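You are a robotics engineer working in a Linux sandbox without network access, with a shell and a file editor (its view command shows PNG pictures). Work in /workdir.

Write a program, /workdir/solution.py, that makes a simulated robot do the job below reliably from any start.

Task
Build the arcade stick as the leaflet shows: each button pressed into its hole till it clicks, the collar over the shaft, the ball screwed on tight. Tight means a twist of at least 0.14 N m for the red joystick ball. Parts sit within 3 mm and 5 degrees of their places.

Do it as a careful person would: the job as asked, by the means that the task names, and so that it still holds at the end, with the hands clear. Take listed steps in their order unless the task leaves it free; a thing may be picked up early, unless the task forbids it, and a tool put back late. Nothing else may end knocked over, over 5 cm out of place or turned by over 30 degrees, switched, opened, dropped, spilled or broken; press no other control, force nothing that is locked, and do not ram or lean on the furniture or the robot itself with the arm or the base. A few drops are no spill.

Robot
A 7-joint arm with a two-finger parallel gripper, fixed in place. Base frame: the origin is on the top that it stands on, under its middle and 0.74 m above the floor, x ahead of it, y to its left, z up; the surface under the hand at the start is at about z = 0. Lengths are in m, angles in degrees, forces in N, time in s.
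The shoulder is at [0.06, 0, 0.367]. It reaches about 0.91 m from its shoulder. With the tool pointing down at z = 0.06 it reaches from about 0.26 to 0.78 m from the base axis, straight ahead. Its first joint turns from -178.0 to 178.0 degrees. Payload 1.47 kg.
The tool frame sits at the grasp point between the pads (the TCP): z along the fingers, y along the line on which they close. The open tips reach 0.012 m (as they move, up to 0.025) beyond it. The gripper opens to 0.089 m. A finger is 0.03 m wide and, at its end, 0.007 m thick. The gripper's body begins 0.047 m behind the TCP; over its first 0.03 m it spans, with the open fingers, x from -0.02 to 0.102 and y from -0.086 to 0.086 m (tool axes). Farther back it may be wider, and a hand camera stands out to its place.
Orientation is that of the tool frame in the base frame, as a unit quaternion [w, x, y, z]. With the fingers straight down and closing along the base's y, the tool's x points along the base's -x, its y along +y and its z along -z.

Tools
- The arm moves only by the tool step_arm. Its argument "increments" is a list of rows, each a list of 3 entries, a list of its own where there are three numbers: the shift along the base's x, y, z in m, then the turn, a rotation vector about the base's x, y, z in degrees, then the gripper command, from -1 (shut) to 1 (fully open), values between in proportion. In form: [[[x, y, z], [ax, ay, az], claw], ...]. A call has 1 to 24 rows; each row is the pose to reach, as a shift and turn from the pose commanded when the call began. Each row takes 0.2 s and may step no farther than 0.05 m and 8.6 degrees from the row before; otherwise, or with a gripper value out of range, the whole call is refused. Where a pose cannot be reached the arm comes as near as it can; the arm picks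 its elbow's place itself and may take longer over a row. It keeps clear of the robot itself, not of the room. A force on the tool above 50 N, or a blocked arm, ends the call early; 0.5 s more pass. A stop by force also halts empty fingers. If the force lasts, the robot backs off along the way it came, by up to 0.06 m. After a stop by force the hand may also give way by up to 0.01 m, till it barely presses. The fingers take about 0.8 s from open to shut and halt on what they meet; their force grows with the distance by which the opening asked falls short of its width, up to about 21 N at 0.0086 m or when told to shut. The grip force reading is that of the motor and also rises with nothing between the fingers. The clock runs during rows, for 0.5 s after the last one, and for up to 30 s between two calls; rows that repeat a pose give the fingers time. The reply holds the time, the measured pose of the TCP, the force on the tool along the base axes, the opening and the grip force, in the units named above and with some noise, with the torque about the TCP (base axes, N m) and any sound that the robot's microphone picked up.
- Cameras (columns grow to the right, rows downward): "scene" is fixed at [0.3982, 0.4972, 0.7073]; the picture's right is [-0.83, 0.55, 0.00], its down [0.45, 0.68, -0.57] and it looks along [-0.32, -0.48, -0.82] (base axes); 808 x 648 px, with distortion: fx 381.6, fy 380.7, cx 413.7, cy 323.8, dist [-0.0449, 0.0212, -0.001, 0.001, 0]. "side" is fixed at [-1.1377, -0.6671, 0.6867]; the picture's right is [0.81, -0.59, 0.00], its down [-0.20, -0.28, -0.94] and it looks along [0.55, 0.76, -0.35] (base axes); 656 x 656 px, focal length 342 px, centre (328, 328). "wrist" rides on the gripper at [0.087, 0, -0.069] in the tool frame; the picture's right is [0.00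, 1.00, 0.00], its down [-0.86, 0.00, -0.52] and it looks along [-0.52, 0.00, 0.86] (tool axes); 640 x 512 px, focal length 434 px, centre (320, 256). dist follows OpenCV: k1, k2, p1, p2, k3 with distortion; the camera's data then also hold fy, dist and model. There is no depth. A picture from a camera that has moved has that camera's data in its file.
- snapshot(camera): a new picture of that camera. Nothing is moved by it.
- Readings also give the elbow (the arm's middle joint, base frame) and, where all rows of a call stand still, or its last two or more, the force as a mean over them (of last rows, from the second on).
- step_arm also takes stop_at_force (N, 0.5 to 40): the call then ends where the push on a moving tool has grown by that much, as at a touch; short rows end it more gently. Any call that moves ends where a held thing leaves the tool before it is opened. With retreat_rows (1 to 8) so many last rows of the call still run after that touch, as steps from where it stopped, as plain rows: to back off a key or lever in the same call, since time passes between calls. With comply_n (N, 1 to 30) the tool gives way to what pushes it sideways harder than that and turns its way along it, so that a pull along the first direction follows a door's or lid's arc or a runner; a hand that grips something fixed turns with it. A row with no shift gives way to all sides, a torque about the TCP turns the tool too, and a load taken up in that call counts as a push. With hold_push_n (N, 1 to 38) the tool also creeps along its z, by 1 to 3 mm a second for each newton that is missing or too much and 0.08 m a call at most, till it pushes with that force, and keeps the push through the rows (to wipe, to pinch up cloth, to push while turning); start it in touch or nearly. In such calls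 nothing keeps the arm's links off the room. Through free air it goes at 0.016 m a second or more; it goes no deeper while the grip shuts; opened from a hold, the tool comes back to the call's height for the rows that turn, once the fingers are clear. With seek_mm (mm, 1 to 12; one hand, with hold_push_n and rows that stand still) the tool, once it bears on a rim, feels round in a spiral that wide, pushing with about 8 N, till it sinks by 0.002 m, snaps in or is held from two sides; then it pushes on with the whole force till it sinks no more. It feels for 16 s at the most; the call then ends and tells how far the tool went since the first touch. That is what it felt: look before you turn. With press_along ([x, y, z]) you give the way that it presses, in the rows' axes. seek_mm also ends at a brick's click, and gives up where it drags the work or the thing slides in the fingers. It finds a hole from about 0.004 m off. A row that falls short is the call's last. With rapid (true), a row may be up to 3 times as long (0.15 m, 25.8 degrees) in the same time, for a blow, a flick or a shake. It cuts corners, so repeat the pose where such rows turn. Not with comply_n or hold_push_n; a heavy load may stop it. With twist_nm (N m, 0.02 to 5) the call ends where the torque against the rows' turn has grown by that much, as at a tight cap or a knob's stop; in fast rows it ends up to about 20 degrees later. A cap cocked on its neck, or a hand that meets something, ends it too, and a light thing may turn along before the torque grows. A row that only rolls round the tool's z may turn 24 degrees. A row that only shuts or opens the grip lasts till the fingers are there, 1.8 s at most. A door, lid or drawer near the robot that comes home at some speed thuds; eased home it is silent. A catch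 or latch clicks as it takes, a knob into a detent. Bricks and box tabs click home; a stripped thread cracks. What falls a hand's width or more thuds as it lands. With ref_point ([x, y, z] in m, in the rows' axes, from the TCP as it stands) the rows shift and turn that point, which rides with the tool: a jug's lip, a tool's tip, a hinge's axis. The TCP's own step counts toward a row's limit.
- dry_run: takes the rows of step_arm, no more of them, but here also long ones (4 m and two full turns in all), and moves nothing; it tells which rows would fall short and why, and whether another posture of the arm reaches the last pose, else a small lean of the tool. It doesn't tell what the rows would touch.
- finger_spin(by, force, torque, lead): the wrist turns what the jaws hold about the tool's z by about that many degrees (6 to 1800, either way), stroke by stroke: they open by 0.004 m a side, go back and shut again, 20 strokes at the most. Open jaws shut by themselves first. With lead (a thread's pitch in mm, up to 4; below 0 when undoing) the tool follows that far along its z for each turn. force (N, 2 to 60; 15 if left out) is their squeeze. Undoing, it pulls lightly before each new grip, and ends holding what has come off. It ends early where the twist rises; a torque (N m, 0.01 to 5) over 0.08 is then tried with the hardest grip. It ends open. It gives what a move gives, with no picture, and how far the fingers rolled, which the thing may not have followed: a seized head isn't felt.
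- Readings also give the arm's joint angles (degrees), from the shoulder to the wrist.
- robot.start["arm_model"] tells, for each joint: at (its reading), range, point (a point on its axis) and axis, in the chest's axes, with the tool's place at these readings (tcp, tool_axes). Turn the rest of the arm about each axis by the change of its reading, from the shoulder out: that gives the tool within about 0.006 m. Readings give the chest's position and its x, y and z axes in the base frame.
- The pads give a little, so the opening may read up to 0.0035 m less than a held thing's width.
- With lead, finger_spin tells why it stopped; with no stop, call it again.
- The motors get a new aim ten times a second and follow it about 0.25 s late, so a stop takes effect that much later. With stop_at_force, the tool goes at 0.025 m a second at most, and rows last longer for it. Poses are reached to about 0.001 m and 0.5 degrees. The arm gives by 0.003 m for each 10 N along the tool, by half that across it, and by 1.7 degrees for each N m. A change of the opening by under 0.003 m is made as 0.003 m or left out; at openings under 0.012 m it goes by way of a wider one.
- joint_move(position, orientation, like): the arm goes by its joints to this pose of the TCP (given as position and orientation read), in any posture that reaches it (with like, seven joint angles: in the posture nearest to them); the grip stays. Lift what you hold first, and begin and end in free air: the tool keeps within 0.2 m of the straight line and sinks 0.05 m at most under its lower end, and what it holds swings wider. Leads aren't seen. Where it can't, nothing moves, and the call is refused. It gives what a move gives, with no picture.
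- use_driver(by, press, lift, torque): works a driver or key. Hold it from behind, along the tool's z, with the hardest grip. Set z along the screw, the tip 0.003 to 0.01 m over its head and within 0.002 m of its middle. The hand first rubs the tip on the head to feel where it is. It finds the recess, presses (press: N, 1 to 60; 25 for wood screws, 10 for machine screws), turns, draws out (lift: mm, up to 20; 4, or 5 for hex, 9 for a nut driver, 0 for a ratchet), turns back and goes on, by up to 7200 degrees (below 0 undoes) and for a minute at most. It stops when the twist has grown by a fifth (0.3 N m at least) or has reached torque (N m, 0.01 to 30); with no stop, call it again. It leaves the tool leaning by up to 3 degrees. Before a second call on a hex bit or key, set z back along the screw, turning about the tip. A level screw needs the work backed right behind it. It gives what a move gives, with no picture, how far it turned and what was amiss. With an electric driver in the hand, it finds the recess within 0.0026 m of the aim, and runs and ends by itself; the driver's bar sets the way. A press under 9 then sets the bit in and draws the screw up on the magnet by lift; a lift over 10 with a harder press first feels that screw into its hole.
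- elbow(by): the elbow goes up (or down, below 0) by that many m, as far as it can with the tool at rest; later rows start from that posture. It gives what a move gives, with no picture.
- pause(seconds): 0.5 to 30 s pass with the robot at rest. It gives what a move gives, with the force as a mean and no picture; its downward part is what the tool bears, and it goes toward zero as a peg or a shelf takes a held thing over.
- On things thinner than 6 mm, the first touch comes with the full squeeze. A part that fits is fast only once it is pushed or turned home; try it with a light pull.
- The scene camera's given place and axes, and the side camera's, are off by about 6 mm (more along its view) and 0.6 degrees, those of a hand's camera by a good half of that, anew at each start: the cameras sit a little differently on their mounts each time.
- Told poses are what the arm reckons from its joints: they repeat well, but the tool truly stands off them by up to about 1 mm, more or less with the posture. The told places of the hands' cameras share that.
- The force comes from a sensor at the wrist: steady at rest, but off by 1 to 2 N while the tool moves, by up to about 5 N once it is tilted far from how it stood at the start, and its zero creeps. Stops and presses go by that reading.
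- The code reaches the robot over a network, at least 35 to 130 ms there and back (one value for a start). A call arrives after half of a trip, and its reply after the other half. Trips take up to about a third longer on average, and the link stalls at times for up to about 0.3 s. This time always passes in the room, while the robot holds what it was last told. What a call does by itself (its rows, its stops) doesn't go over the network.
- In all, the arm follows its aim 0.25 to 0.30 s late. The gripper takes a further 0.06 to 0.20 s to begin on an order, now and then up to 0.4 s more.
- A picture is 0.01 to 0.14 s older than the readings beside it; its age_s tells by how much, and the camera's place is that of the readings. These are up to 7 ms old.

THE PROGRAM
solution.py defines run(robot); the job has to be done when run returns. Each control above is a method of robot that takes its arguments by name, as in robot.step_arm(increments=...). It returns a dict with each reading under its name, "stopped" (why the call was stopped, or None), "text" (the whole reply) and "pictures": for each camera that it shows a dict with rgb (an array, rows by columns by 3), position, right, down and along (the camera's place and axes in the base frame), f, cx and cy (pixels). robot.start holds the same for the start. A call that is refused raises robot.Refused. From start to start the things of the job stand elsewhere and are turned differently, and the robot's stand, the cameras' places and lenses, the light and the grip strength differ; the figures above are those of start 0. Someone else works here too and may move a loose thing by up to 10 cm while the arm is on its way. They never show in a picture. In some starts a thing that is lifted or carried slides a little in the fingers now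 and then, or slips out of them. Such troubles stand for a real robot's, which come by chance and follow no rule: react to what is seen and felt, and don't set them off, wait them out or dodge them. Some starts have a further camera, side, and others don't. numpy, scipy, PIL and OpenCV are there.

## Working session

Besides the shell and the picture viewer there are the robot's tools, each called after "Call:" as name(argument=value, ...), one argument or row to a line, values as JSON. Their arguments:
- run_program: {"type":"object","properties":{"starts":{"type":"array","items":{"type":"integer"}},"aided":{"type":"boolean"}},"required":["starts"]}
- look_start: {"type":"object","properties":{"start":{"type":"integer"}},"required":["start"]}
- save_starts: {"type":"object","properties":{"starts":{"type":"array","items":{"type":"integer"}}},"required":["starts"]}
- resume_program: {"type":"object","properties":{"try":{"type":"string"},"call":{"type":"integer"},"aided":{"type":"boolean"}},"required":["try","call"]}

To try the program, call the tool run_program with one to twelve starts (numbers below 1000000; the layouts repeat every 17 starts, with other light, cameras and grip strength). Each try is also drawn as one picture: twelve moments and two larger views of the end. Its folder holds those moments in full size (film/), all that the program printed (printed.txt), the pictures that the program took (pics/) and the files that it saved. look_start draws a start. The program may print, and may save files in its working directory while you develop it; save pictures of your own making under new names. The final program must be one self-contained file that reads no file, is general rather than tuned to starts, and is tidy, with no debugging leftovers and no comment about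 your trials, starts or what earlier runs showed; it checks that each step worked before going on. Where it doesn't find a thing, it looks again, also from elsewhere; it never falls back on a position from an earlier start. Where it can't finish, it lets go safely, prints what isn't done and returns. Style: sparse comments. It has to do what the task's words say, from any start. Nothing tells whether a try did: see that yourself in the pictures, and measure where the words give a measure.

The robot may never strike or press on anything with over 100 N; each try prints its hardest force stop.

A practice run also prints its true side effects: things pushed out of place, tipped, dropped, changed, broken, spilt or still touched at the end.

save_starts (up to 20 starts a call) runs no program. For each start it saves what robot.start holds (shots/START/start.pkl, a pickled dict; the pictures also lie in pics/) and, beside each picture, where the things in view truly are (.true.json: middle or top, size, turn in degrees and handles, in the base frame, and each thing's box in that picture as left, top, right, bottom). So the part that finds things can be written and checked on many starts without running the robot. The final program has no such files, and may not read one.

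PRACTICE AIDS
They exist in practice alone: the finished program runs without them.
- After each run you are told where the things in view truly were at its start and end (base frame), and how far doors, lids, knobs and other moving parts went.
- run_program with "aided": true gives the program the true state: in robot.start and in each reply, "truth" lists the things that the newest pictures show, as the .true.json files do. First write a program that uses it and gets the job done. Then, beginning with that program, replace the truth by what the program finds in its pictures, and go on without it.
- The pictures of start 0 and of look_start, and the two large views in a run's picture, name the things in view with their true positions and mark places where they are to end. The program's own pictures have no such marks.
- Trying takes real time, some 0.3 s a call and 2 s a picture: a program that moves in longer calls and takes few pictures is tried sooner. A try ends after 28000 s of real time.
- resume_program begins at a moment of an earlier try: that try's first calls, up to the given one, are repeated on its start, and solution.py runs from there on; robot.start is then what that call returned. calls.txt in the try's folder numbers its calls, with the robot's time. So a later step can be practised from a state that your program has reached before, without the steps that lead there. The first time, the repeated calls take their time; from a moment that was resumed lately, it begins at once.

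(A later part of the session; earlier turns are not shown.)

Call:
run_program(
  starts=[37,38,40,41,42,43,45,48],
  aided=true,
)

```text
start 37: the program ran to its end; ended at 796 s after 421 calls; force stops 0; side effects: none; picture: runs/026_start37/film.png
truly, at the start (base frame, m): arcade stick case middle [0.295, 0.209, 0.041], turned -85.0 degrees; white dust collar middle [0.375, 0.449, 0.013], turned -90.0 degrees; red joystick ball middle [0.375, 0.521, 0.022], turned -90.0 degrees; large red snap-in button middle [0.265, 0.521, 0.02], turned -90.0 degrees; large blue snap-in button middle [0.32, 0.449, 0.02], turned -90.0 degrees; large green snap-in button middle [0.271, -0.008, 0.02], turned -92.0 degrees; large red snap-in button middle [0.265, 0.449, 0.02], turned -90.0 degrees; large blue snap-in button middle [0.32, 0.521, 0.02], turned -90.0 degrees; large green snap-in button middle [0.268, -0.08, 0.02], turned -92.0 degrees; small yellow snap-in button middle [0.374, -0.1, 0.02], turned -156.0 degrees; small white snap-in button middle [0.362, -0.031, 0.02], turned 87.0 degrees; stick parts tray middle [0.32, 0.485, 0.007], turned -90.0 degrees
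truly, at the end (base frame, m): arcade stick case middle [0.294, 0.209, 0.041], turned -85.0 degrees; white dust collar middle [0.274, 0.293, 0.057], turned 19.0 degrees; red joystick ball middle [0.274, 0.292, 0.092], turned -90.0 degrees; large red snap-in button middle [0.303, 0.153, 0.042], turned -135.0 degrees; large blue snap-in button middle [0.261, 0.105, 0.042], turned -119.0 degrees; large green snap-in button middle [0.259, 0.149, 0.042], turned -49.0 degrees; large red snap-in button middle [0.245, 0.192, 0.042], turned -141.0 degrees; large blue snap-in button middle [0.289, 0.196, 0.042], turned -111.0 degrees; large green snap-in button middle [0.305, 0.109, 0.042], turned -51.0 degrees; small yellow snap-in button middle [0.355, 0.158, 0.042], turned -117.0 degrees; small white snap-in button middle [0.359, 0.114, 0.042], turned 112.0 degrees; arcade stick leaflet middle [0.553, 0.208, 0.133], turned -91.0 degrees; button tray middle [0.324, -0.046, 0.006], turned -92.0 degrees; stick parts tray middle [0.32, 0.485, 0.007], turned -90.0 degrees
red button: PRACTICE DROP
collar: PRACTICE DROP
ball: PRACTICE DROP
ball: the fingers met something
done
real 1087 s, cpu 133 s

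start 38: the program ran to its end; ended at 1168 s after 626 calls; force stops 0; side effects: none; picture: runs/026_start38/film.png
truly, at the start (base frame, m): arcade stick case middle [0.283, 0.212, 0.041], turned -105.0 degrees; white dust collar middle [0.374, 0.472, 0.013], turned -89.0 degrees; red joystick ball middle [0.373, 0.544, 0.022], turned -89.0 degrees; large red snap-in button middle [0.263, 0.543, 0.02], turned -89.0 degrees; large blue snap-in button middle [0.319, 0.472, 0.02], turned -89.0 degrees; large green snap-in button middle [0.27, -0.021, 0.02], turned -80.0 degrees; large red snap-in button middle [0.264, 0.471, 0.02], turned -89.0 degrees; large blue snap-in button middle [0.318, 0.544, 0.02], turned -89.0 degrees; large green snap-in button middle [0.282, -0.092, 0.02], turned -80.0 degrees; small yellow snap-in button middle [0.37, -0.006, 0.02], turned 61.0 degrees; small white snap-in button middle [0.336, -0.083, 0.02], turned -80.0 degrees; arcade stick leaflet middle [0.584, 0.224, 0.133], turned -88.0 degrees; stick parts tray middle [0.319, 0.508, 0.007], turned -89.0 degrees
truly, at the end (base frame, m): arcade stick case middle [0.283, 0.212, 0.041], turned -105.0 degrees; white dust collar middle [0.293, 0.297, 0.057], turned -96.0 degrees; red joystick ball middle [0.293, 0.297, 0.092], turned -4.0 degrees; large red snap-in button middle [0.231, 0.213, 0.042], turned -154.0 degrees; large blue snap-in button middle [0.216, 0.126, 0.042], turned -113.0 degrees; large green snap-in button middle [0.259, 0.115, 0.042], turned -41.0 degrees; large red snap-in button middle [0.272, 0.157, 0.042], turned -116.0 degrees; large blue snap-in button middle [0.274, 0.202, 0.042], turned -113.0 degrees; large green snap-in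 button middle [0.23, 0.168, 0.042], turned -10.0 degrees; small yellow snap-in button middle [0.322, 0.143, 0.042], turned 88.0 degrees; small white snap-in button middle [0.311, 0.101, 0.042], turned -51.0 degrees; arcade stick leaflet middle [0.584, 0.224, 0.133], turned -88.0 degrees; button tray middle [0.33, -0.047, 0.006], turned -80.0 degrees; stick parts tray middle [0.319, 0.508, 0.007], turned -89.0 degrees
red button: PRACTICE DROP
collar: PRACTICE DROP
ball: PRACTICE DROP
ball: the thread didn't take
ball: the thread didn't take
ball: the thread didn't take
done
real 1512 s, cpu 212 s

start 40: the program ran to its end; ended at 855 s after 463 calls; force stops 0; side effects: none; picture: runs/026_start40/film.png
truly, at the start (base frame, m): arcade stick case middle [0.263, 0.177, 0.041], turned -83.0 degrees; white dust collar middle [0.321, 0.386, 0.013], turned -91.0 degrees; red joystick ball middle [0.322, 0.458, 0.022], turned -91.0 degrees; large red snap-in button middle [0.212, 0.46, 0.02], turned -91.0 degrees; large blue snap-in button middle [0.266, 0.387, 0.02], turned -91.0 degrees; large green snap-in button middle [0.212, -0.081, 0.02], turned -81.0 degrees; large red snap-in button middle [0.211, 0.388, 0.02], turned -91.0 degrees; large blue snap-in button middle [0.267, 0.459, 0.02], turned -91.0 degrees; large green snap-in button middle [0.223, -0.152, 0.02], turned -81.0 degrees; small yellow snap-in button middle [0.296, -0.056, 0.02], turned -80.0 degrees; small white snap-in button middle [0.315, -0.133, 0.02], turned 88.0 degrees; arcade stick leaflet middle [0.512, 0.181, 0.133], turned -92.0 degrees; stick parts tray middle [0.266, 0.423, 0.007], turned -91.0 degrees; yellow t-shirt middle [0.249, 0.667, 0.032],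 its own corners (two of the hem, then the upper outer ends) [[0.244, 0.746, 0.001], [0.253, 0.674, 0.001], [0.151, 0.618, 0.001], [0.326, 0.722, 0.001]], the middle of its top edge [0.227, 0.583, 0.005], 20% lying open
truly, at the end (base frame, m): arcade stick case middle [0.262, 0.177, 0.041], turned -83.0 degrees; white dust collar middle [0.24, 0.26, 0.057], turned -91.0 degrees; red joystick ball middle [0.24, 0.26, 0.092], turned -77.0 degrees; large red snap-in button middle [0.273, 0.122, 0.042], turned -136.0 degrees; large blue snap-in button middle [0.233, 0.073, 0.042], turned -123.0 degrees; large green snap-in button middle [0.229, 0.117, 0.042], turned -8.0 degrees; large red snap-in button middle [0.214, 0.159, 0.042], turned -118.0 degrees; large blue snap-in button middle [0.258, 0.165, 0.042], turned -103.0 degrees; large green snap-in button middle [0.277, 0.078, 0.042], turned -21.0 degrees; small yellow snap-in button middle [0.325, 0.129, 0.042], turned -41.0 degrees; small white snap-in button middle [0.33, 0.085, 0.042], turned 126.0 degrees; arcade stick leaflet middle [0.512, 0.181, 0.133], turned -92.0 degrees; stick parts tray middle [0.267, 0.423, 0.007], turned -91.0 degrees; button tray middle [0.272, -0.107, 0.006], turned -81.0 degrees
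white button: the fingers met something
blue button: the hand didn't get there (stopped in row 16: the held thing left the tool; the commanded pose is now the measured one)
green button: PRACTICE DROP
collar: PRACTICE DROP
ball: PRACTICE DROP
done
real 1174 s, cpu 157 s

start 41: the program ran to its end; ended at 1913 s after 964 calls; force stops 0; side effects: none; picture: runs/026_start41/film.png
truly, at the start (base frame, m): arcade stick case middle [0.302, 0.041, 0.041], turned -95.0 degrees; white dust collar middle [0.327, 0.301, 0.013], turned -87.0 degrees; red joystick ball middle [0.324, 0.373, 0.022], turned -87.0 degrees; large red snap-in button middle [0.214, 0.368, 0.02], turned -87.0 degrees; large blue snap-in button middle [0.272, 0.298, 0.02], turned -87.0 degrees; large green snap-in button middle [0.223, -0.183, 0.02], turned -94.0 degrees; large red snap-in button middle [0.217, 0.296, 0.02], turned -87.0 degrees; large blue snap-in button middle [0.269, 0.37, 0.02], turned -87.0 degrees; large green snap-in button middle [0.218, -0.255, 0.02], turned -94.0 degrees; small yellow snap-in button middle [0.278, -0.187, 0.02], turned -94.0 degrees; small white snap-in button middle [0.287, -0.235, 0.02], turned 71.0 degrees; stick parts tray middle [0.27, 0.334, 0.007], turned -87.0 degrees; yellow t-shirt middle [0.249, 0.567, 0.032], its own corners (two of the hem, then the upper outer ends) [[0.244, 0.646, 0.001], [0.253, 0.574, 0.001], [0.151, 0.518, 0.001], [0.326, 0.622, 0.001]], the middle of its top edge [0.227, 0.483, 0.005], 20% lying open; arcade stick leaflet middle [0.517, 0.128, 0.133], turned -91.0 degrees
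truly, at the end (base frame, m): arcade stick case middle [0.302, 0.041, 0.041], turned -95.0 degrees; white dust collar middle [0.298, 0.127, 0.057], turned -97.0 degrees; red joystick ball middle [0.298, 0.127, 0.092], turned 116.0 degrees; large red snap-in button middle [0.251, 0.034, 0.042], turned -6.0 degrees; large blue snap-in button middle [0.251, -0.055, 0.042], turned -164.0 degrees; large green snap-in button middle [0.257, -0.011, 0.042], turned -16.0 degrees; large red snap-in button middle [0.301, -0.015, 0.042], turned -143.0 degrees; large blue snap-in button middle [0.295, 0.03, 0.042], turned -144.0 degrees; large green snap-in button middle [0.295, -0.059, 0.042], turned -44.0 degrees; small yellow snap-in button middle [0.353, -0.02, 0.042], turned -62.0 degrees; small white snap-in button middle [0.349, -0.064, 0.042], turned 98.0 degrees; arcade stick leaflet middle [0.517, 0.128, 0.133], turned -91.0 degrees; button tray middle [0.275, -0.223, 0.006], turned -94.0 degrees; stick parts tray middle [0.27, 0.334, 0.007], turned -87.0 degrees
red button: PRACTICE DROP
green button: PRACTICE DROP
collar: PRACTICE DROP
collar: the hand didn't get there (stopped in row 7: the held thing left the tool; the commanded pose is now the measured one)
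collar: the fingers met something
ball: PRACTICE DROP
ball: the thread didn't take
ball: the thread didn't take
ball: the thread didn't take
ball: the ball part won't stand
done
real 2394 s, cpu 437 s

start 42: the program ran to its end; ended at 1435 s after 722 calls; force stops 0; side effects: none; picture: runs/026_start42/film.png
truly, at the start (base frame, m): arcade stick case middle [0.279, 0.23, 0.041], turned -109.0 degrees; white dust collar middle [0.328, 0.468, 0.013], turned -87.0 degrees; red joystick ball middle [0.325, 0.54, 0.022], turned -87.0 degrees; large red snap-in button middle [0.215, 0.534, 0.02], turned -87.0 degrees; large blue snap-in button middle [0.274, 0.465, 0.02], turned -87.0 degrees; large green snap-in button middle [0.221, -0.001, 0.02], turned -93.0 degrees; large red snap-in button middle [0.219, 0.462, 0.02], turned -87.0 degrees; large blue snap-in button middle [0.27, 0.537, 0.02], turned -87.0 degrees; large green snap-in button middle [0.217, -0.073, 0.02], turned -93.0 degrees; small yellow snap-in button middle [0.328, -0.037, 0.02], turned 137.0 degrees; small white snap-in button middle [0.319, -0.099, 0.02], turned 96.0 degrees; arcade stick leaflet middle [0.536, 0.208, 0.133], turned -88.0 degrees; stick parts tray middle [0.272, 0.501, 0.007], turned -87.0 degrees
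truly, at the end (base frame, m): arcade stick case middle [0.279, 0.23, 0.041], turned -109.0 degrees; white dust collar middle [0.296, 0.314, 0.057], turned -82.0 degrees; red joystick ball middle [0.296, 0.314, 0.092], turned 18.0 degrees; large red snap-in button middle [0.228, 0.235, 0.042], turned -122.0 degrees; large blue snap-in button middle [0.207, 0.149, 0.042], turned 143.0 degrees; large green snap-in button middle [0.223, 0.19, 0.042], turned -115.0 degrees; large red snap-in button middle [0.265, 0.176, 0.042], turned -111.0 degrees; large blue snap-in button middle [0.27, 0.221, 0.042], turned 125.0 degrees; large green snap-in button middle [0.248, 0.135, 0.042], turned -6.0 degrees; small yellow snap-in button middle [0.314, 0.159, 0.042], turned 174.0 degrees; small white snap-in button middle [0.3, 0.117, 0.042], turned 111.0 degrees; arcade stick leaflet middle [0.536, 0.208, 0.133], turned -88.0 degrees; stick parts tray middle [0.272, 0.501, 0.007], turned -87.0 degrees; button tray middle [0.274, -0.041, 0.006], turned -93.0 degrees
white button: PRACTICE DROP
yellow button: PRACTICE DROP
blue button: PRACTICE DROP
blue button: PRACTICE DROP
green button: the green part is nowhere to be seen
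collar: PRACTICE DROP
ball: PRACTICE DROP
done
real 1870 s, cpu 326 s

start 43: the program ran to its end; ended at 749 s after 392 calls; force stops 0; side effects: none; picture: runs/026_start43/film.png
truly, at the start (base frame, m): arcade stick case middle [0.356, 0.23, 0.041], turned -91.0 degrees; white dust collar middle [0.378, 0.455, 0.013], turned -86.0 degrees; red joystick ball middle [0.374, 0.527, 0.022], turned -86.0 degrees; large red snap-in button middle [0.264, 0.52, 0.02], turned -86.0 degrees; large blue snap-in button middle [0.323, 0.451, 0.02], turned -86.0 degrees; large green snap-in button middle [0.281, 0.012, 0.02], turned -100.0 degrees; large red snap-in button middle [0.268, 0.448, 0.02], turned -86.0 degrees; large blue snap-in button middle [0.319, 0.523, 0.02], turned -86.0 degrees; large green snap-in button middle [0.268, -0.059, 0.02], turned -100.0 degrees; small yellow snap-in button middle [0.377, -0.065, 0.02], turned -31.0 degrees; small white snap-in button middle [0.322, -0.069, 0.02], turned -100.0 degrees; button tray middle [0.328, -0.033, 0.006], turned -100.0 degrees; arcade stick leaflet middle [0.582, 0.209, 0.133], turned -88.0 degrees
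truly, at the end (base frame, m): arcade stick case middle [0.356, 0.23, 0.041], turned -91.0 degrees; white dust collar middle [0.345, 0.316, 0.057], turned -101.0 degrees; red joystick ball middle [0.346, 0.315, 0.092], turned -98.0 degrees; large red snap-in button middle [0.359, 0.174, 0.042], turned -125.0 degrees; large blue snap-in button middle [0.312, 0.131, 0.042], turned -124.0 degrees; large green snap-in button middle [0.356, 0.13, 0.042], turned 27.0 degrees; large red snap-in button middle [0.306, 0.219, 0.042], turned -100.0 degrees; large blue snap-in button middle [0.35, 0.218, 0.042], turned -112.0 degrees; large green snap-in button middle [0.315, 0.175, 0.042], turned -49.0 degrees; small yellow snap-in button middle [0.411, 0.173, 0.042], turned 3.0 degrees; small white snap-in button middle [0.409, 0.129, 0.042], turned -67.0 degrees; arcade stick leaflet middle [0.582, 0.209, 0.133], turned -88.0 degrees; stick parts tray middle [0.321, 0.487, 0.007], turned -86.0 degrees; button tray middle [0.329, -0.033, 0.006], turned -100.0 degrees
green button: PRACTICE DROP
collar: PRACTICE DROP
ball: PRACTICE DROP
done
real 959 s, cpu 101 s

start 45: the program ran to its end; ended at 827 s after 434 calls; force stops 0; side effects: none; picture: runs/026_start45/film.png
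truly, at the start (base frame, m): arcade stick case middle [0.432, -0.306, 0.041], turned 168.0 degrees; white dust collar middle [0.649, -0.375, 0.013], turned 180.0 degrees; red joystick ball middle [0.721, -0.375, 0.022], turned 180.0 degrees; large red snap-in button middle [0.721, -0.265, 0.02], turned 180.0 degrees; large blue snap-in button middle [0.649, -0.32, 0.02], turned 180.0 degrees; large green snap-in button middle [0.172, -0.273, 0.02], turned 173.0 degrees; large red snap-in button middle [0.649, -0.265, 0.02], turned 180.0 degrees; large blue snap-in button middle [0.721, -0.32, 0.02], turned 180.0 degrees; large green snap-in button middle [0.1, -0.265, 0.02], turned 173.0 degrees; small yellow snap-in button middle [0.138, -0.372, 0.02], turned -138.0 degrees; small white snap-in button middle [0.129, -0.321, 0.02], turned 66.0 degrees; button tray middle [0.13, -0.324, 0.006], turned 173.0 degrees; mug middle [-0.13, -0.59, 0.048], turned -140.0 degrees
truly, at the end (base frame, m): arcade stick case middle [0.432, -0.305, 0.041], turned 168.0 degrees; white dust collar middle [0.518, -0.311, 0.057], turned -175.0 degrees; red joystick ball middle [0.518, -0.311, 0.092], turned -71.0 degrees; large red snap-in button middle [0.431, -0.254, 0.042], turned 163.0 degrees; large blue snap-in button middle [0.343, -0.243, 0.042], turned 169.0 degrees; large green snap-in button middle [0.386, -0.254, 0.042], turned -160.0 degrees; large red snap-in button middle [0.377, -0.297, 0.042], turned 159.0 degrees; large blue snap-in button middle [0.422, -0.297, 0.042], turned 163.0 degrees; large green snap-in button middle [0.334, -0.286, 0.042], turned -157.0 degrees; small yellow snap-in button middle [0.366, -0.348, 0.042], turned -114.0 degrees; small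 white snap-in button middle [0.323, -0.339, 0.042], turned 89.0 degrees; arcade stick leaflet middle [0.462, -0.547, 0.133], turned 178.0 degrees; stick parts tray middle [0.684, -0.321, 0.007], turned -179.0 degrees; button tray middle [0.13, -0.324, 0.006], turned 173.0 degrees
collar: PRACTICE DROP
ball: PRACTICE DROP
ball: the thread didn't take
done
real 1067 s, cpu 112 s

start 48: the program ran to its end; ended at 923 s after 526 calls; force stops 0; side effects: none; picture: runs/026_start48/film.png
truly, at the start (base frame, m): arcade stick case middle [0.304, 0.11, 0.041], turned -96.0 degrees; white dust collar middle [0.373, 0.367, 0.013], turned -90.0 degrees; red joystick ball middle [0.373, 0.439, 0.022], turned -90.0 degrees; large red snap-in button middle [0.263, 0.439, 0.02], turned -90.0 degrees; large blue snap-in button middle [0.318, 0.367, 0.02], turned -90.0 degrees; large green snap-in button middle [0.286, -0.098, 0.02], turned -101.0 degrees; large red snap-in button middle [0.263, 0.367, 0.02], turned -90.0 degrees; large blue snap-in button middle [0.318, 0.439, 0.02], turned -90.0 degrees; large green snap-in button middle [0.272, -0.169, 0.02], turned -101.0 degrees; small yellow snap-in button middle [0.34, -0.108, 0.02], turned -101.0 degrees; small white snap-in button middle [0.357, -0.172, 0.02], turned -48.0 degrees; button tray middle [0.333, -0.144, 0.006], turned -101.0 degrees; arcade stick leaflet middle [0.567, 0.109, 0.133], turned -87.0 degrees; mug middle [0.59, -0.43, 0.048], turned -50.0 degrees
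truly, at the end (base frame, m): arcade stick case middle [0.304, 0.111, 0.041], turned -96.0 degrees; white dust collar middle [0.301, 0.197, 0.057], turned -88.0 degrees; red joystick ball middle [0.301, 0.196, 0.092], turned 130.0 degrees; large red snap-in button middle [0.302, 0.054, 0.042], turned -143.0 degrees; large blue snap-in button middle [0.251, 0.016, 0.042], turned 161.0 degrees; large green snap-in button middle [0.258, 0.059, 0.042], turned -48.0 degrees; large red snap-in button middle [0.253, 0.104, 0.042], turned -153.0 degrees; large blue snap-in button middle [0.296, 0.099, 0.042], turned -130.0 degrees; large green snap-in button middle [0.295, 0.011, 0.042], turned -62.0 degrees; small yellow snap-in button middle [0.353, 0.049, 0.042], turned -66.0 degrees; small white snap-in button middle [0.349, 0.005, 0.042], turned -30.0 degrees; arcade stick leaflet middle [0.567, 0.109, 0.133], turned -87.0 degrees; button tray middle [0.332, -0.145, 0.006], turned -101.0 degrees; stick parts tray middle [0.318, 0.402, 0.007], turned -90.0 degrees
white button: PRACTICE DROP
collar: PRACTICE DROP
collar: the fallen collar part didn't come up
ball: PRACTICE DROP
ball: the thread didn't take
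ball: the thread didn't take
done
real 1246 s, cpu 157 s
```

```bash
cd /workdir && cat build.sh && ./build.sh final && wc -l solution.py && awk 'length>120' solution.py | head && python -m pyflakes solution.py 2>&1 | head; diff -r src src_bak_025 && echo same
```

```text
#!/bin/bash
cd /workdir
if [ "$1" = final ]; then cat src/[a-y]_*.py > solution.py; else cat src/[a-z]_*.py > solution.py; fi
python3 -c "import ast;ast.parse(open('solution.py').read())" && wc -l solution.py
1492 solution.py
1492 solution.py
python3.13: No module named pyflakes
same
```

```bash
cd /workdir && sed -n 1,520p solution.py
```

```text
"""Builds the arcade stick: eight snap-in buttons, the dust collar and the ball top."""
from collections import namedtuple
from contextlib import suppress
from functools import partial
from itertools import product

import cv2
import numpy as np
from scipy.optimize import least_squares
from scipy.spatial.transform import Rotation

UP = np.array([0.0, 0.0, 1.0])
TRAY = 0.005

# Case frame: x from the stick to the buttons, y towards COIN and START.
UNDERSIDE, PANEL = 0.004, 0.049
CASE_HALF = (0.14, 0.085)
YELLOW_END = -0.03
SHAFT = (-0.085, -0.012)
SHAFT_TOP = 0.082
HEXAGON = 0.0437

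# The leaflet's button steps in order: colour, hole, hole radius.
HOLES = [
    ("white", (0.100, 0.056), 0.012), ("yellow", (0.056, 0.056), 0.012),
    ("red", (0.056, 0.004), 0.015), ("red", (0.012, -0.050), 0.015),
    ("blue", (0.012, -0.006), 0.015), ("blue", (0.100, -0.042), 0.015),
    ("green", (0.100, 0.002), 0.015), ("green", (0.056, -0.040), 0.015),
]

# profile: (radius, height) from the foot up. rings: sharp circles on the top as (radius, height, the side
# to which they darken, the least cosine between their outward direction and the eye).
Shape = namedtuple("Shape", "colour radius middle sunk profile rings")
Part = namedtuple("Part", "kind foot axis share")
FLANGE, BUTTON = 0.022, 0.031
SEAT = PANEL - FLANGE


def button_shape(colour, hole):
    body, rim, cap = hole - 0.00025, hole + 0.002, hole - 0.0025
    profile = [(body - 0.0014, 0), (body, 0.0018), (body, FLANGE), (rim, FLANGE), (rim, 0.0249), (cap, 0.0264),
               (cap, 0.029), (0.8 * cap, 0.0297), (0.5 * cap, 0.0305), (0, BUTTON)]
    return Shape(colour, rim, 0.017, 0.024, profile, [(rim, 0.0249, 1, -0.3), (rim - 0.0037, 0.0262, -1, -0.05)])


SHAPES = {colour: button_shape(colour, radius) for colour, _, radius in HOLES}
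SHAPES["collar"] = Shape("white", 0.019, 0.005, 0.002, [(0.019, 0), (0.019, 0.0024), (0.009, 0.0024), (0.0092, 0.016)],
                         [(0.019, 0.0024, 1, -0.35), (0.009, 0.016, 1, 0.15), (0.005, 0.0155, -1, -1),
                          (0.005, 0.0, -1, -1)])
SHAPES["ball"] = Shape("red", 0.0175, 0.0165, 0.0,
                       [(0.0175 * np.sin(a), 0.0165 - 0.0175 * np.cos(a)) for a in np.linspace(0.35, np.pi, 40)], [])


def unit(v):
    v = np.asarray(v, float)
    return v / np.maximum(np.linalg.norm(v, axis=-1, keepdims=True), 1e-12)


def turn(rotvec):
    return Rotation.from_rotvec(rotvec).as_matrix()


def wrap(angle):
    return (angle + np.pi) % (2 * np.pi) - np.pi


def lean(axis):
    """The shortest turn from upright to an axis, as a rotation vector."""
    return unit(np.cross(UP, axis) + [1e-9, 0, 0]) * np.arccos(np.clip(axis[2], -1, 1))


def to_base(pose, points):
    """Points given in a frame (x, y, yaw) that lies on the table, in the base frame."""
    return np.asarray(points, float) @ turn(UP * pose[2]).T + [pose[0], pose[1], 0.0]


def to_local(pose, points):
    return (np.asarray(points, float) - [pose[0], pose[1], 0.0]) @ turn(UP * pose[2])


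def middle(part):
    return part.foot + SHAPES[part.kind].middle * part.axis


def posed(kind, centre, axis, share=0.0):
    return Part(kind, centre - SHAPES[kind].middle * axis, axis, share)


class View:
    """A picture with its camera; fix holds the mount's error (shift, turn) in camera axes."""

    def __init__(self, picture, fix=None):
        self.rgb = np.asarray(picture["rgb"], np.float32)
        self.grey, self.tones = self.rgb.mean(2), {}
        self.told = np.array(picture["position"], float)
        axes = np.array([picture["right"], picture["down"], picture["along"]], float).T
        self.told_axes = Rotation.from_matrix(axes).as_matrix()
        self.focal = np.array([picture["f"], picture.get("fy", picture["f"])], float)
        self.centre = np.array([picture["cx"], picture["cy"]], float) - 0.5
        self.dist = np.array(picture.get("dist", np.zeros(5)), float)
        self.free = np.ones(self.rgb.shape[:2], np.uint8)
        self.correct(np.zeros(6) if fix is None else fix)

    def correct(self, fix):
        self.eye = self.told + self.told_axes @ fix[:3]
        self.axes = self.told_axes @ turn(fix[3:])

    def project(self, points):
        local = (np.asarray(points, float) - self.eye) @ self.axes
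        n = local[..., :2] / np.maximum(local[..., 2:], 1e-3)
        if self.dist.any():
            k1, k2, p1, p2, k3 = self.dist[:5]
            x, y = np.clip(n[..., 0], -3, 3), np.clip(n[..., 1], -3, 3)
            r2 = x * x + y * y
            gain = 1 + r2 * (k1 + r2 * (k2 + r2 * k3))
            n = np.stack([x * gain + 2 * p1 * x * y + p2 * (r2 + 2 * x * x),
                          y * gain + p1 * (r2 + 2 * y * y) + 2 * p2 * x * y], -1)
        return n * self.focal + self.centre

    def on_level(self, pixels, z):
        matrix = np.array([[self.focal[0], 0, self.centre[0]], [0, self.focal[1], self.centre[1]], [0, 0, 1]])
        n = cv2.undistortPoints(np.asarray(pixels, float).reshape(-1, 1, 2), matrix, self.dist).reshape(-1, 2)
        rays = np.c_[n, np.ones(len(n))] @ self.axes.T
        return self.eye + rays * ((z - self.eye[2]) / np.minimum(rays[:, 2:], -1e-3))

    def sample(self, image, pixels):
        pixels = np.clip(pixels, -9999, 9999).astype(np.float32)
        return cv2.remap(image, pixels[..., 0], pixels[..., 1], cv2.INTER_LINEAR)

    def sees(self, pixels):
        height, width = self.free.shape
        u, v = np.round(np.clip(pixels[..., 0], -1, width)), np.round(np.clip(pixels[..., 1], -1, height))
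        inside = (u >= 2) & (u < width - 2) & (v >= 2) & (v < height - 2)
        return inside & (self.free[(v * inside).astype(int), (u * inside).astype(int)] > 0)

    def hide(self, points):
        hull = cv2.convexHull(np.clip(self.project(points), -3000, 3000).astype(np.int32))
        cv2.fillConvexPoly(self.free, hull, 0)

    def tone(self, colour):
        """One channel in which a thing of this colour is bright."""
        mix = {"yellow": (0.5, 0.6, -1.1), "red": (1, -0.6, -0.5), "green": (-0.7, 1, -0.3), "blue": (-0.7, -0.25, 1)}
        if colour not in self.tones:
            self.tones[colour] = self.rgb @ np.float32(mix[colour]) if colour in mix else self.grey - self.rgb.std(2)
        return self.tones[colour]

    def scale(self, point):
        """Pixels per metre at a point."""
        return self.focal[0] / max((point - self.eye) @ self.axes[:, 2], 0.02)


def edge_normals(view, edges):
    """Outward normals in the picture of edges given as point, outward direction and tangent."""
    pixels = view.project(edges[:, 0])
    along = unit(view.project(edges[:, 0] + 1e-4 * edges[:, 2]) - pixels)
    normals = np.c_[along[:, 1], -along[:, 0]]
    outward = view.project(edges[:, 0] + 1e-4 * edges[:, 1]) - pixels
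    return normals * np.sign(np.sum(normals * outward, 1) + 1e-12)[:, None]


def find_edges(view, image, pixels, normals, span):
    """Looks along each normal for the nearest strong step; a one-channel image must fall outwards."""
    along = np.c_[-normals[:, 1], normals[:, 0]]
    steps = np.arange(-span - 1.5, span + 1.6, 0.5)
    line = pixels[:, None] + steps[:, None] * normals[:, None]
    profile = sum(view.sample(image, line + k * along[:, None]) for k in (-2, -1, 0, 1, 2)) / 5
    drop = profile[:, :-4] - profile[:, 4:]
    drop = np.linalg.norm(drop, axis=2) / np.sqrt(3) if drop.ndim == 3 else np.maximum(drop, 0)
    steps = steps[2:-2]
    peak = (drop[:, 1:-1] >= drop[:, :-2]) & (drop[:, 1:-1] > drop[:, 2:])
    best = np.argmax(peak * drop[:, 1:-1] * np.exp(-0.5 * (steps[1:-1] / span) ** 2), 1) + 1
    rows = np.arange(len(pixels))
    a, b, c = drop[rows, best - 1], drop[rows, best], drop[rows, best + 1]
    offset = steps[best] + 0.25 * np.clip((c - a) / np.maximum(2 * b - a - c, 1e-6), -1, 1)
    seen = view.sees(pixels) & view.sees(line[:, 0]) & view.sees(line[:, -1])
    return pixels + offset[:, None] * normals, b * peak[rows, best - 1], seen


def circle(radius, z, count, centre=(0.0, 0.0)):
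    """Points, outward directions and tangents of a level circle."""
    a = (np.arange(count) + 0.5) * 2 * np.pi / count
    outward = np.c_[np.cos(a), np.sin(a), np.zeros(count)]
    return np.stack([outward * radius + [centre[0], centre[1], z], outward, np.cross(UP, outward)], 1)


def segment(a, b, pitch=0.003):
    a, b = np.asarray(a, float), np.asarray(b, float)
    count = max(2, int(np.linalg.norm(b - a) / pitch))
    points = a + np.linspace(0.06, 0.94, count)[:, None] * (b - a)
    tangents = np.tile(unit(b - a), (count, 1))
    return np.stack([points, np.cross(tangents, UP), tangents], 1)


def robust(residuals, width):
    return np.sign(residuals) * width * np.sqrt(np.log1p((residuals / width) ** 2))


def likeness(rgb, colour):
    """From 0 to 1, how surely each pixel has this colour."""
    r, g, b = (rgb[..., i] + 8 for i in range(3))
    if colour == "yellow":
        ratio = np.minimum(np.minimum(r, g) / b / 1.3, 2.1 * np.minimum(g / r, r / g))
    elif colour == "red":
        ratio = r / np.maximum(g, b) / 1.45
    elif colour == "green":
        ratio = np.minimum(g / r / 1.1, 1.08 * g / b)
    else:
        ratio = np.minimum(b / r / 1.15, 1.06 * b / g)
    return np.clip((ratio - 1.05) / 0.25, 0, 1)


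def level_map(view, z, centre, half, cell):
    """The picture laid flat on the level z: its colours, which cells are seen, and their places."""
    steps = np.arange(-half, half, cell)
    x, y = np.meshgrid(centre[0] + steps, centre[1] + steps)
    places = np.stack([x, y, np.full_like(x, z)], -1)
    pixels = view.project(places)
    return view.sample(cv2.GaussianBlur(view.rgb, (0, 0), 1.0), pixels), view.sees(pixels), places


def case_kernels(yaw, cell):
    steps = np.arange(-0.2, 0.2001, cell)
    u, v = np.meshgrid(steps, steps)
    x, y = u * np.cos(yaw) + v * np.sin(yaw), v * np.cos(yaw) - u * np.sin(yaw)
    dx, dy = abs(x - SHAFT[0]), abs(y - SHAFT[1])
    hexagon = np.maximum(dx, 0.5 * dx + 0.866 * dy) < 0.866 * HEXAGON
    top = (abs(x) < CASE_HALF[0]) & (abs(y) < CASE_HALF[1])
    around = ~top & (abs(x) < CASE_HALF[0] + 0.03) & (abs(y) < CASE_HALF[1] + 0.03)
    yellow, black, hexagon, around = (np.float32(m / m.sum()) for m in (
        top & (x < YELLOW_END) & ~hexagon, top & (x > YELLOW_END), hexagon, around))
    return yellow - 0.5 * hexagon - 0.7 * black - 0.5 * around, 0.15 * (yellow + around - hexagon) - 0.15 * black


def search_case(view):
    """The best match for the yellow and black top: its pose and a score of up to about 1.3."""
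    pose, half, yaws = np.array([0.3, 0.0, 0.0]), 0.85, np.radians(np.arange(0, 360, 6))
    for cell in (0.008, 0.002):
        rgb, seen, places = level_map(view, PANEL, pose, half, cell)
        if seen.sum() < 50:
            return pose, 0.0
        light = np.log(rgb[..., :2].mean(2) + 5)
        light = np.float32(np.clip(light - np.percentile(light[seen], 60), -1.5, 0.5) * seen)
        yellow = np.float32(likeness(rgb, "yellow") * seen)
        score = -np.inf
        for yaw in yaws:
            first, second = case_kernels(yaw, cell)
            match = cv2.matchTemplate(yellow, first, cv2.TM_CCORR) + cv2.matchTemplate(light, second, cv2.TM_CCORR)
            i, j = np.unravel_index(match.argmax(), match.shape)
            if match[i, j] > score:
                score, best = match[i, j], np.r_[places[i + len(first) // 2, j + len(first) // 2, :2], yaw]
        pose, half, yaws = best, 0.225, best[2] + np.radians(np.arange(-6, 6.1, 1))
    return pose, float(score)


def case_edges(eye, filled):
    """The edges of the case's top that show clearly from the eye (case frame)."""
    edges = []
    for i, (colour, place, radius) in enumerate(HOLES):
        if i in filled:
            radius, height, _, least = SHAPES[colour].rings[0]
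            ring = circle(radius, PANEL - FLANGE + height, 36, place)
            edges.append(ring[ring[:, 1] @ unit(eye - [*place, PANEL]) > least])
        else:
            edges.append(circle(radius, PANEL, 36, place))
    corners = circle(HEXAGON, PANEL, 6, SHAFT)[:, 0]
    edges += [segment(corners[i - 1], corners[i]) for i in range(6)]
    a, b = CASE_HALF
    edges.append(segment((YELLOW_END, -b, PANEL), (YELLOW_END, b, PANEL), 0.004))
    for i, side in product((0, 1), (-1, 1)):
        z, pitch = (PANEL, 0.004) if side * eye[i] < CASE_HALF[i] else (UNDERSIDE, 0.01)
        ends = [(side * a, k * b, z) if i == 0 else (k * a, side * b, z) for k in (-1, 1)]
        edges.append(segment(*ends, pitch))
    return np.concatenate(edges)


def fit_case(views, pose, filled=(), fix=None):
    """Fits the case to its edges, and with a fix given the camera's mount too.

    Returns the pose, the fix and the share of edges met in the worst view (0 where they leave the pose loose)."""
    start = np.r_[pose, 0.0, [] if fix is None else fix]
    spread = np.r_[0.01, 0.01, 0.05, 0.0003, [] if fix is None else [0.004] * 3 + [0.007] * 3]
    models = [case_edges(to_local(pose, view.eye), filled) for view in views]
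    x = start.copy()

    def misses(x):
        out = []
        for view, (points, targets, normals) in zip(views, found):
            if fix is not None:
                view.correct(x[4:])
            out.append(np.sum((view.project(to_base(x, points) + x[3] * UP) - targets) * normals, 1))
        return out

    for span in (16, 10, 6, 3, 2, 2):
        found, counts = [], []
        for view, model in zip(views, models):
            edges = model @ turn(UP * x[2]).T
            edges[:, 0] += x[[0, 1, 3]]
            normals = edge_normals(view, edges)
            targets, strength, seen = find_edges(view, view.rgb, view.project(edges[:, 0]), normals, span)
            good = seen & (strength > 4)
            found.append((model[good, 0], targets[good], normals[good]))
            counts.append(seen.sum())
        if min(len(points) for points, _, _ in found) < 40:
            return np.array(pose), fix, 0.0
        result = least_squares(lambda x: np.r_[robust(np.concatenate(misses(x)), span / 4), (x - start) / spread],
                               x, x_scale=spread, max_nfev=8)
        x = result.x
    limits = [max(0.9, 0.00035 * view.focal[0] / (view.eye[2] - PANEL)) for view in views]
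    share = min(np.sum(abs(miss) < limit) / count for miss, limit, count in zip(misses(x), limits, counts))
    loose = np.sqrt(np.diag(np.linalg.inv(result.jac.T @ result.jac))[:2].max()) > 0.001
    return x[:3], None if fix is None else x[4:], 0.0 if loose else float(share)


def surface(shape):
    profile = np.array(shape.profile)
    between = [a + k * (b - a) for a, b in zip(profile, profile[1:]) if b[1] - a[1] > 0.004
               for k in np.linspace(0.1, 0.9, 9)]
    profile = np.array([*profile, *between])
    return (profile[:, None, :1] * circle(1.0, 0.0, 90)[:, 0] + profile[:, None, 1:] * UP).reshape(-1, 3)


def outline(view, shape, foot, axes):
    """Points (part frame) round a part's outline, and their outward normals in the picture."""
    skin = surface(shape)
    pixels = view.project(foot + skin @ axes.T)
    spokes = pixels - (pixels.min(0) + pixels.max(0)) / 2
    sector = np.floor(np.arctan2(spokes[:, 1], spokes[:, 0]) * 30 / np.pi)
    order = np.lexsort((np.linalg.norm(spokes, axis=1), sector))
    rim = order[np.r_[np.diff(sector[order]) > 0, True]]
    along = unit(np.roll(pixels[rim], -1, 0) - np.roll(pixels[rim], 1, 0))
    return skin[rim], np.c_[along[:, 1], -along[:, 0]]


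def part_edges(view, shape, foot, axes, whole):
    """Points (part frame), normals and sides of a part's edges; unless whole, its foot may be hidden."""
    eye = unit((view.eye - foot - shape.middle * axes[:, 2]) @ axes)
    points, normals = outline(view, shape, foot, axes)
    bare = whole | (points[:, 2] >= shape.sunk)
    groups = [(points[bare], normals[bare], 1)]
    for radius, height, side, least in shape.rings:
        if eye[2] * (1 if height else -1) > 0.3 and (side < 0 or not whole):
            local = circle(radius, height, 48)
            local = local[local[:, 1] @ eye > least]
            edges = local @ axes.T
            edges[:, 0] += foot
            groups.append((local[:, 0], side * edge_normals(view, edges), side))
    points, normals, sides = zip(*groups)
    return np.concatenate(points), np.concatenate(normals), np.repeat(sides, [len(p) for p in points])


def match_part(view, shape, foot, axes, whole, span):
    """A part's edge points, their normals, the steps found near them, their strength, and which are seen and inner."""
    points, normals, sides = part_edges(view, shape, foot, axes, whole)
    pixels, inner = view.project(foot + points @ axes.T), sides < 0
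    image = view.rgb if span < 4 and (whole or view.scale(foot) > 2800) else view.tone(shape.colour)
    targets, strength, seen = find_edges(view, image, pixels, normals, span)
    if inner.any():
        targets[inner], strength[inner], _ = find_edges(view, view.grey, pixels[inner], normals[inner], max(span, 3))
    return points, normals, targets, strength, seen, inner


def fit_part(views, part, spread, reach, whole=False):
    """Fits a part to its edges; spread tells how far it may be off ahead, sideways, in height and in tilt."""
    shape, centre, start = SHAPES[part.kind], middle(part), turn(lean(part.axis))
    scale, spread = views[0].scale(centre), np.array(spread)[[0, 1, 2, 3, 3, 3]] + 1e-5
    sideways = unit(views[0].axes[:, 0] * [1, 1, 0])
    frame = np.array([np.cross(UP, sideways), sideways, UP])
    x = np.zeros(6)

    def placed(x):
        axes = turn(x[3:]) @ start
        return centre + x[:3] @ frame - shape.middle * axes[:, 2], axes

    def misses(x):
        foot, axes = placed(x)
        return np.concatenate([np.sum((view.project(foot + points @ axes.T) - targets) * normals, 1)
                               for view, (points, normals, targets, *_) in zip(views, matches)])

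    for span in np.geomspace(max(reach * scale, 3), 2, 4):
        matches = [match_part(view, shape, *placed(x), whole, span) for view in views]
        strength, seen, inner = (np.concatenate(column) for column in list(zip(*matches))[3:])
        good = seen & (strength > 5)
        if good.sum() < 12:
            return part._replace(share=0.0)
        weight = good * np.sqrt(np.minimum(strength / np.median(strength[good]), 1)) * np.where(inner, 0.5, 1)
        x = least_squares(lambda x: np.r_[weight * robust(misses(x), span / 3), 0.7 * x / spread],
                          x, x_scale=spread, max_nfev=6).x
    met = good & (abs(misses(x)) < np.where(inner, max(0.0012 * scale, 1.2), 1.2))
    groups = [inner | ~inner] if whole else [inner, ~inner]
    share = min(met[group].sum() / max(seen[group].sum(), 0.6 * group.sum()) for group in groups if group.any())
    foot, axes = placed(x)
    return Part(part.kind, foot, axes[:, 2], float(share))


def best_fit(view, guesses, spread, reach, whole=False):
    """The best of the fits from several guesses, the likeliest of which comes first."""
    best = None
    for guess in guesses:
        part = fit_part([view], guess, spread, reach, whole)
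        if best is None or part.share > best.share + 0.03:
            best = part
        if best.share > 0.88:
            break
    return best


def around(part, distance):
    return [part, *(part._replace(foot=part.foot + shift) for shift in circle(distance, 0, 6)[:, 0])]


# The leaflet's frame lies under the middle of its foot, y pointing behind it.
LEAFLET_HALF, LEAFLET_SLANT, LEAFLET_SLOPE = 0.21, 0.30, np.radians(60)

# Its larger pictures: left, right, bottom, top (cm, along the board), brightness, yellowness.
LEAFLET_PRINT = [
    (9, 15.8, 1.2, 8, 0.1, 0), (4.5, 9, 1.2, 8, 0.5, 1), (-12, -4.5, 2, 7, 0.1, 0), (-15.5, -11, 3, 8, 0.5, 1),
    (-16.5, -11, 19, 23, 0.1, 0), (-19.5, -16, 20.5, 24.5, 0.5, 1), (-10, -2, 18.5, 22, 0.5, 0),
    (3, 10, 18.5, 24, 0.5, 0), (-19, -11, 9.5, 16, 0.5, 0), (14, 19, 19, 23, 0.5, 0),
    (-8, -1, 9.5, 15, 0.7, 0.7), (3, 8, 9.5, 14, 0.7, 0.7),
]


def on_leaflet(u, w):
    return np.stack([u, w * np.cos(LEAFLET_SLOPE), 0.005 + w * np.sin(LEAFLET_SLOPE)], -1)


def search_leaflet(views, case):
    """Matches the leaflet's print in the space behind the case: its pose and a score of up to 1."""
    pose, ranges = np.r_[to_base(case, [0, 0.17, 0])[:2], case[2]], np.array([0.2, 0.12, 0.55])
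    for pitch, counts in ((2.0, (21, 17, 13)), (1.0, (9, 9, 9)), (1.0, (7, 7, 7))):
        u, w = (a.ravel() for a in np.meshgrid(np.arange(-23 + pitch / 2, 23, pitch), np.arange(pitch / 2, 32, pitch)))
        wanted = np.where(((abs(u) < 21) & (w < 30))[:, None], [1.0, 0.0], [0.4, 0.0])
        for left, right, bottom, top, *looks in LEAFLET_PRINT:
            wanted[(u > left) & (u < right) & (w > bottom) & (w < top)] = looks
        grid = np.stack(np.meshgrid(*(np.linspace(-r, r, n) for r, n in zip(ranges, counts))), -1).reshape(-1, 3)
        poses = np.c_[to_base(pose, grid * [1, 1, 0])[:, :2], pose[2] + grid[:, 2]]
        board = on_leaflet(u / 100, w / 100)
        points = np.array([to_base(p, board) for p in poses])
        total, weight = np.zeros(len(poses)), np.full(len(poses), 0.15 * len(u))
        for view in views:
            pixels = view.project(points)
            facing = unit(np.cross(points[:, 5] - points[:, 0], points[:, -1] - points[:, 0]))
            seen = view.sees(pixels) & (np.sum(facing * unit(view.eye - points[:, len(u) // 2]), 1) > 0.15)[:, None]
            image = cv2.GaussianBlur(np.dstack([view.grey, likeness(view.rgb, "yellow")]), (0, 0), 2 * pitch)
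            mask, count = seen[..., None], np.maximum(seen.sum(1), 1)
            a, b = ((x - (x * mask).sum(1, keepdims=True) / count[:, None, None]) * mask
                    for x in (view.sample(image, pixels), wanted[None]))
            match = (a * b).sum(1) / np.sqrt((a * a).sum(1) * (b * b).sum(1) + 1e-3)
            total, weight = total + count * (match @ [0.6, 0.4]), weight + count
        best = np.argmax(total / weight)
        pose, ranges = poses[best], 2.4 * ranges / (np.array(counts) - 1)
    return pose, float(total[best] / weight[best])


def blobs(view, centre, half):
    """Spots of a part's size that stand out all round in one of the parts' colours: colour, pixel, contrast."""
    cell = 0.002
    rgb, seen, places = level_map(view, 0.022, centre, half, cell)
    spokes = circle(1 / cell, 0, 16)[:, 0, :2]

    def at(image, radius):
        return np.array([np.roll(image, np.round(-radius * spoke).astype(int), (1, 0)) for spoke in spokes])

    known = at(seen, 0.01) & at(seen, 0.02)
    found = []
    for colour, least in (("white", 0.07), ("yellow", 0.3), ("red", 0.3), ("blue", 0.3), ("green", 0.3)):
        radii = [0.017, 0.023, 0.03] + [0.038] * (SHAPES[colour].radius > 0.015)
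        image = np.log(rgb.min(2) + 20) if colour == "white" else likeness(rgb, colour) * (rgb.max(2) > 30)
        image = cv2.GaussianBlur(np.float32(image), (0, 0), 0.8)
        image = cv2.morphologyEx(image, cv2.MORPH_CLOSE, cv2.getStructuringElement(cv2.MORPH_ELLIPSE, (7, 7)))
        outside = np.where(seen, image, np.inf)
        drops = np.maximum(at(image, 0.005), at(image, 0.01)) - np.minimum.reduce([at(outside, r) for r in radii])
        weakest = np.partition(np.where(known, drops, 1), 2, axis=0)[:3].mean(0)
        contrast = cv2.GaussianBlur(np.float32(np.maximum(weakest, 0) * (known.sum(0) > 9)), (0, 0), 1.5)
        peaks = (contrast > least) & (contrast == cv2.dilate(contrast, np.ones((17, 17))))
        found += [(colour, view.project(places[i, j]), contrast[i, j]) for i, j in np.argwhere(peaks)]
    return found


def over_case(case, point, margin=0.0):
    return bool(np.all(abs(to_local(case, point)[:2]) < np.add(CASE_HALF, margin)))


def identify(view, colour, pixel, level):
    """The best fitting part of a colour near a pixel that stands upright at about this level."""
    tone, fits = view.tone(colour), []
    for kind, shape in SHAPES.items():
        if shape.colour != colour:
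            continue
        foot = np.r_[view.on_level(pixel, level + shape.middle + 0.002)[0, :2], level]
        if shape.rings:
            radius, height = shape.rings[0][:2]
            feet = foot + np.mgrid[-8:9, -8:9, :1].reshape(3, -1).T * 0.002
            inner, outer = (view.sample(tone, view.project(feet[:, None] + circle(radius + d, height, 32)[:, 0]))
                            for d in (-0.002, 0.002))
            foot = feet[np.clip(inner - outer, -25, 25).mean(1).argmax()]
        fits.append(fit_part([view], Part(kind, foot, UP, 0.0), (0.006, 0.006, 0.003, 0), 0.005))
    # A red button's outline can pass for the ball's, but not the other way round.
    return max(fits, key=lambda part: part.share + (part.kind == "red" and part.share > 0.6))


def directions(count):
    """Unit vectors spread evenly over the sphere, from straight up to straight down."""
    z, a = np.linspace(1, -1, count), np.arange(count) * np.pi * (3 - np.sqrt(5))
    return np.c_[np.sqrt(1 - z * z) * np.cos(a), np.sqrt(1 - z * z) * np.sin(a), z]


def any_pose(views, kind, near):
    """The best fit to several views of a part that may lie any way up."""
    shape = SHAPES[kind]
    centres, brighter, apart = near + np.mgrid[-10:11, -10:11, -2:3].reshape(3, -1).T * 0.0025, 0, 0
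    for view in views:
        spokes = shape.radius * circle(1, 0, 16)[:, 0] @ view.axes.T
        inner, outer = (view.project(centres[:, None] + k * spokes) for k in (0.6, 1.3))
        tone, seen = view.tone(shape.colour), view.sees(inner)
        brighter = brighter + (np.tanh((view.sample(tone, inner) - view.sample(tone, outer)) / 40) * seen).mean(1)
        step = np.linalg.norm(view.sample(view.rgb, inner) - view.sample(view.rgb, outer), axis=2)
        apart = apart + np.percentile(np.minimum(step, 40) * seen, 25, axis=1)
    spread = (0.004, 0.004, 0.004, 0.4 * bool(shape.rings))
    fits = [posed(kind, centres[contrast.argmax()], axis) for contrast in (brighter, apart)
```

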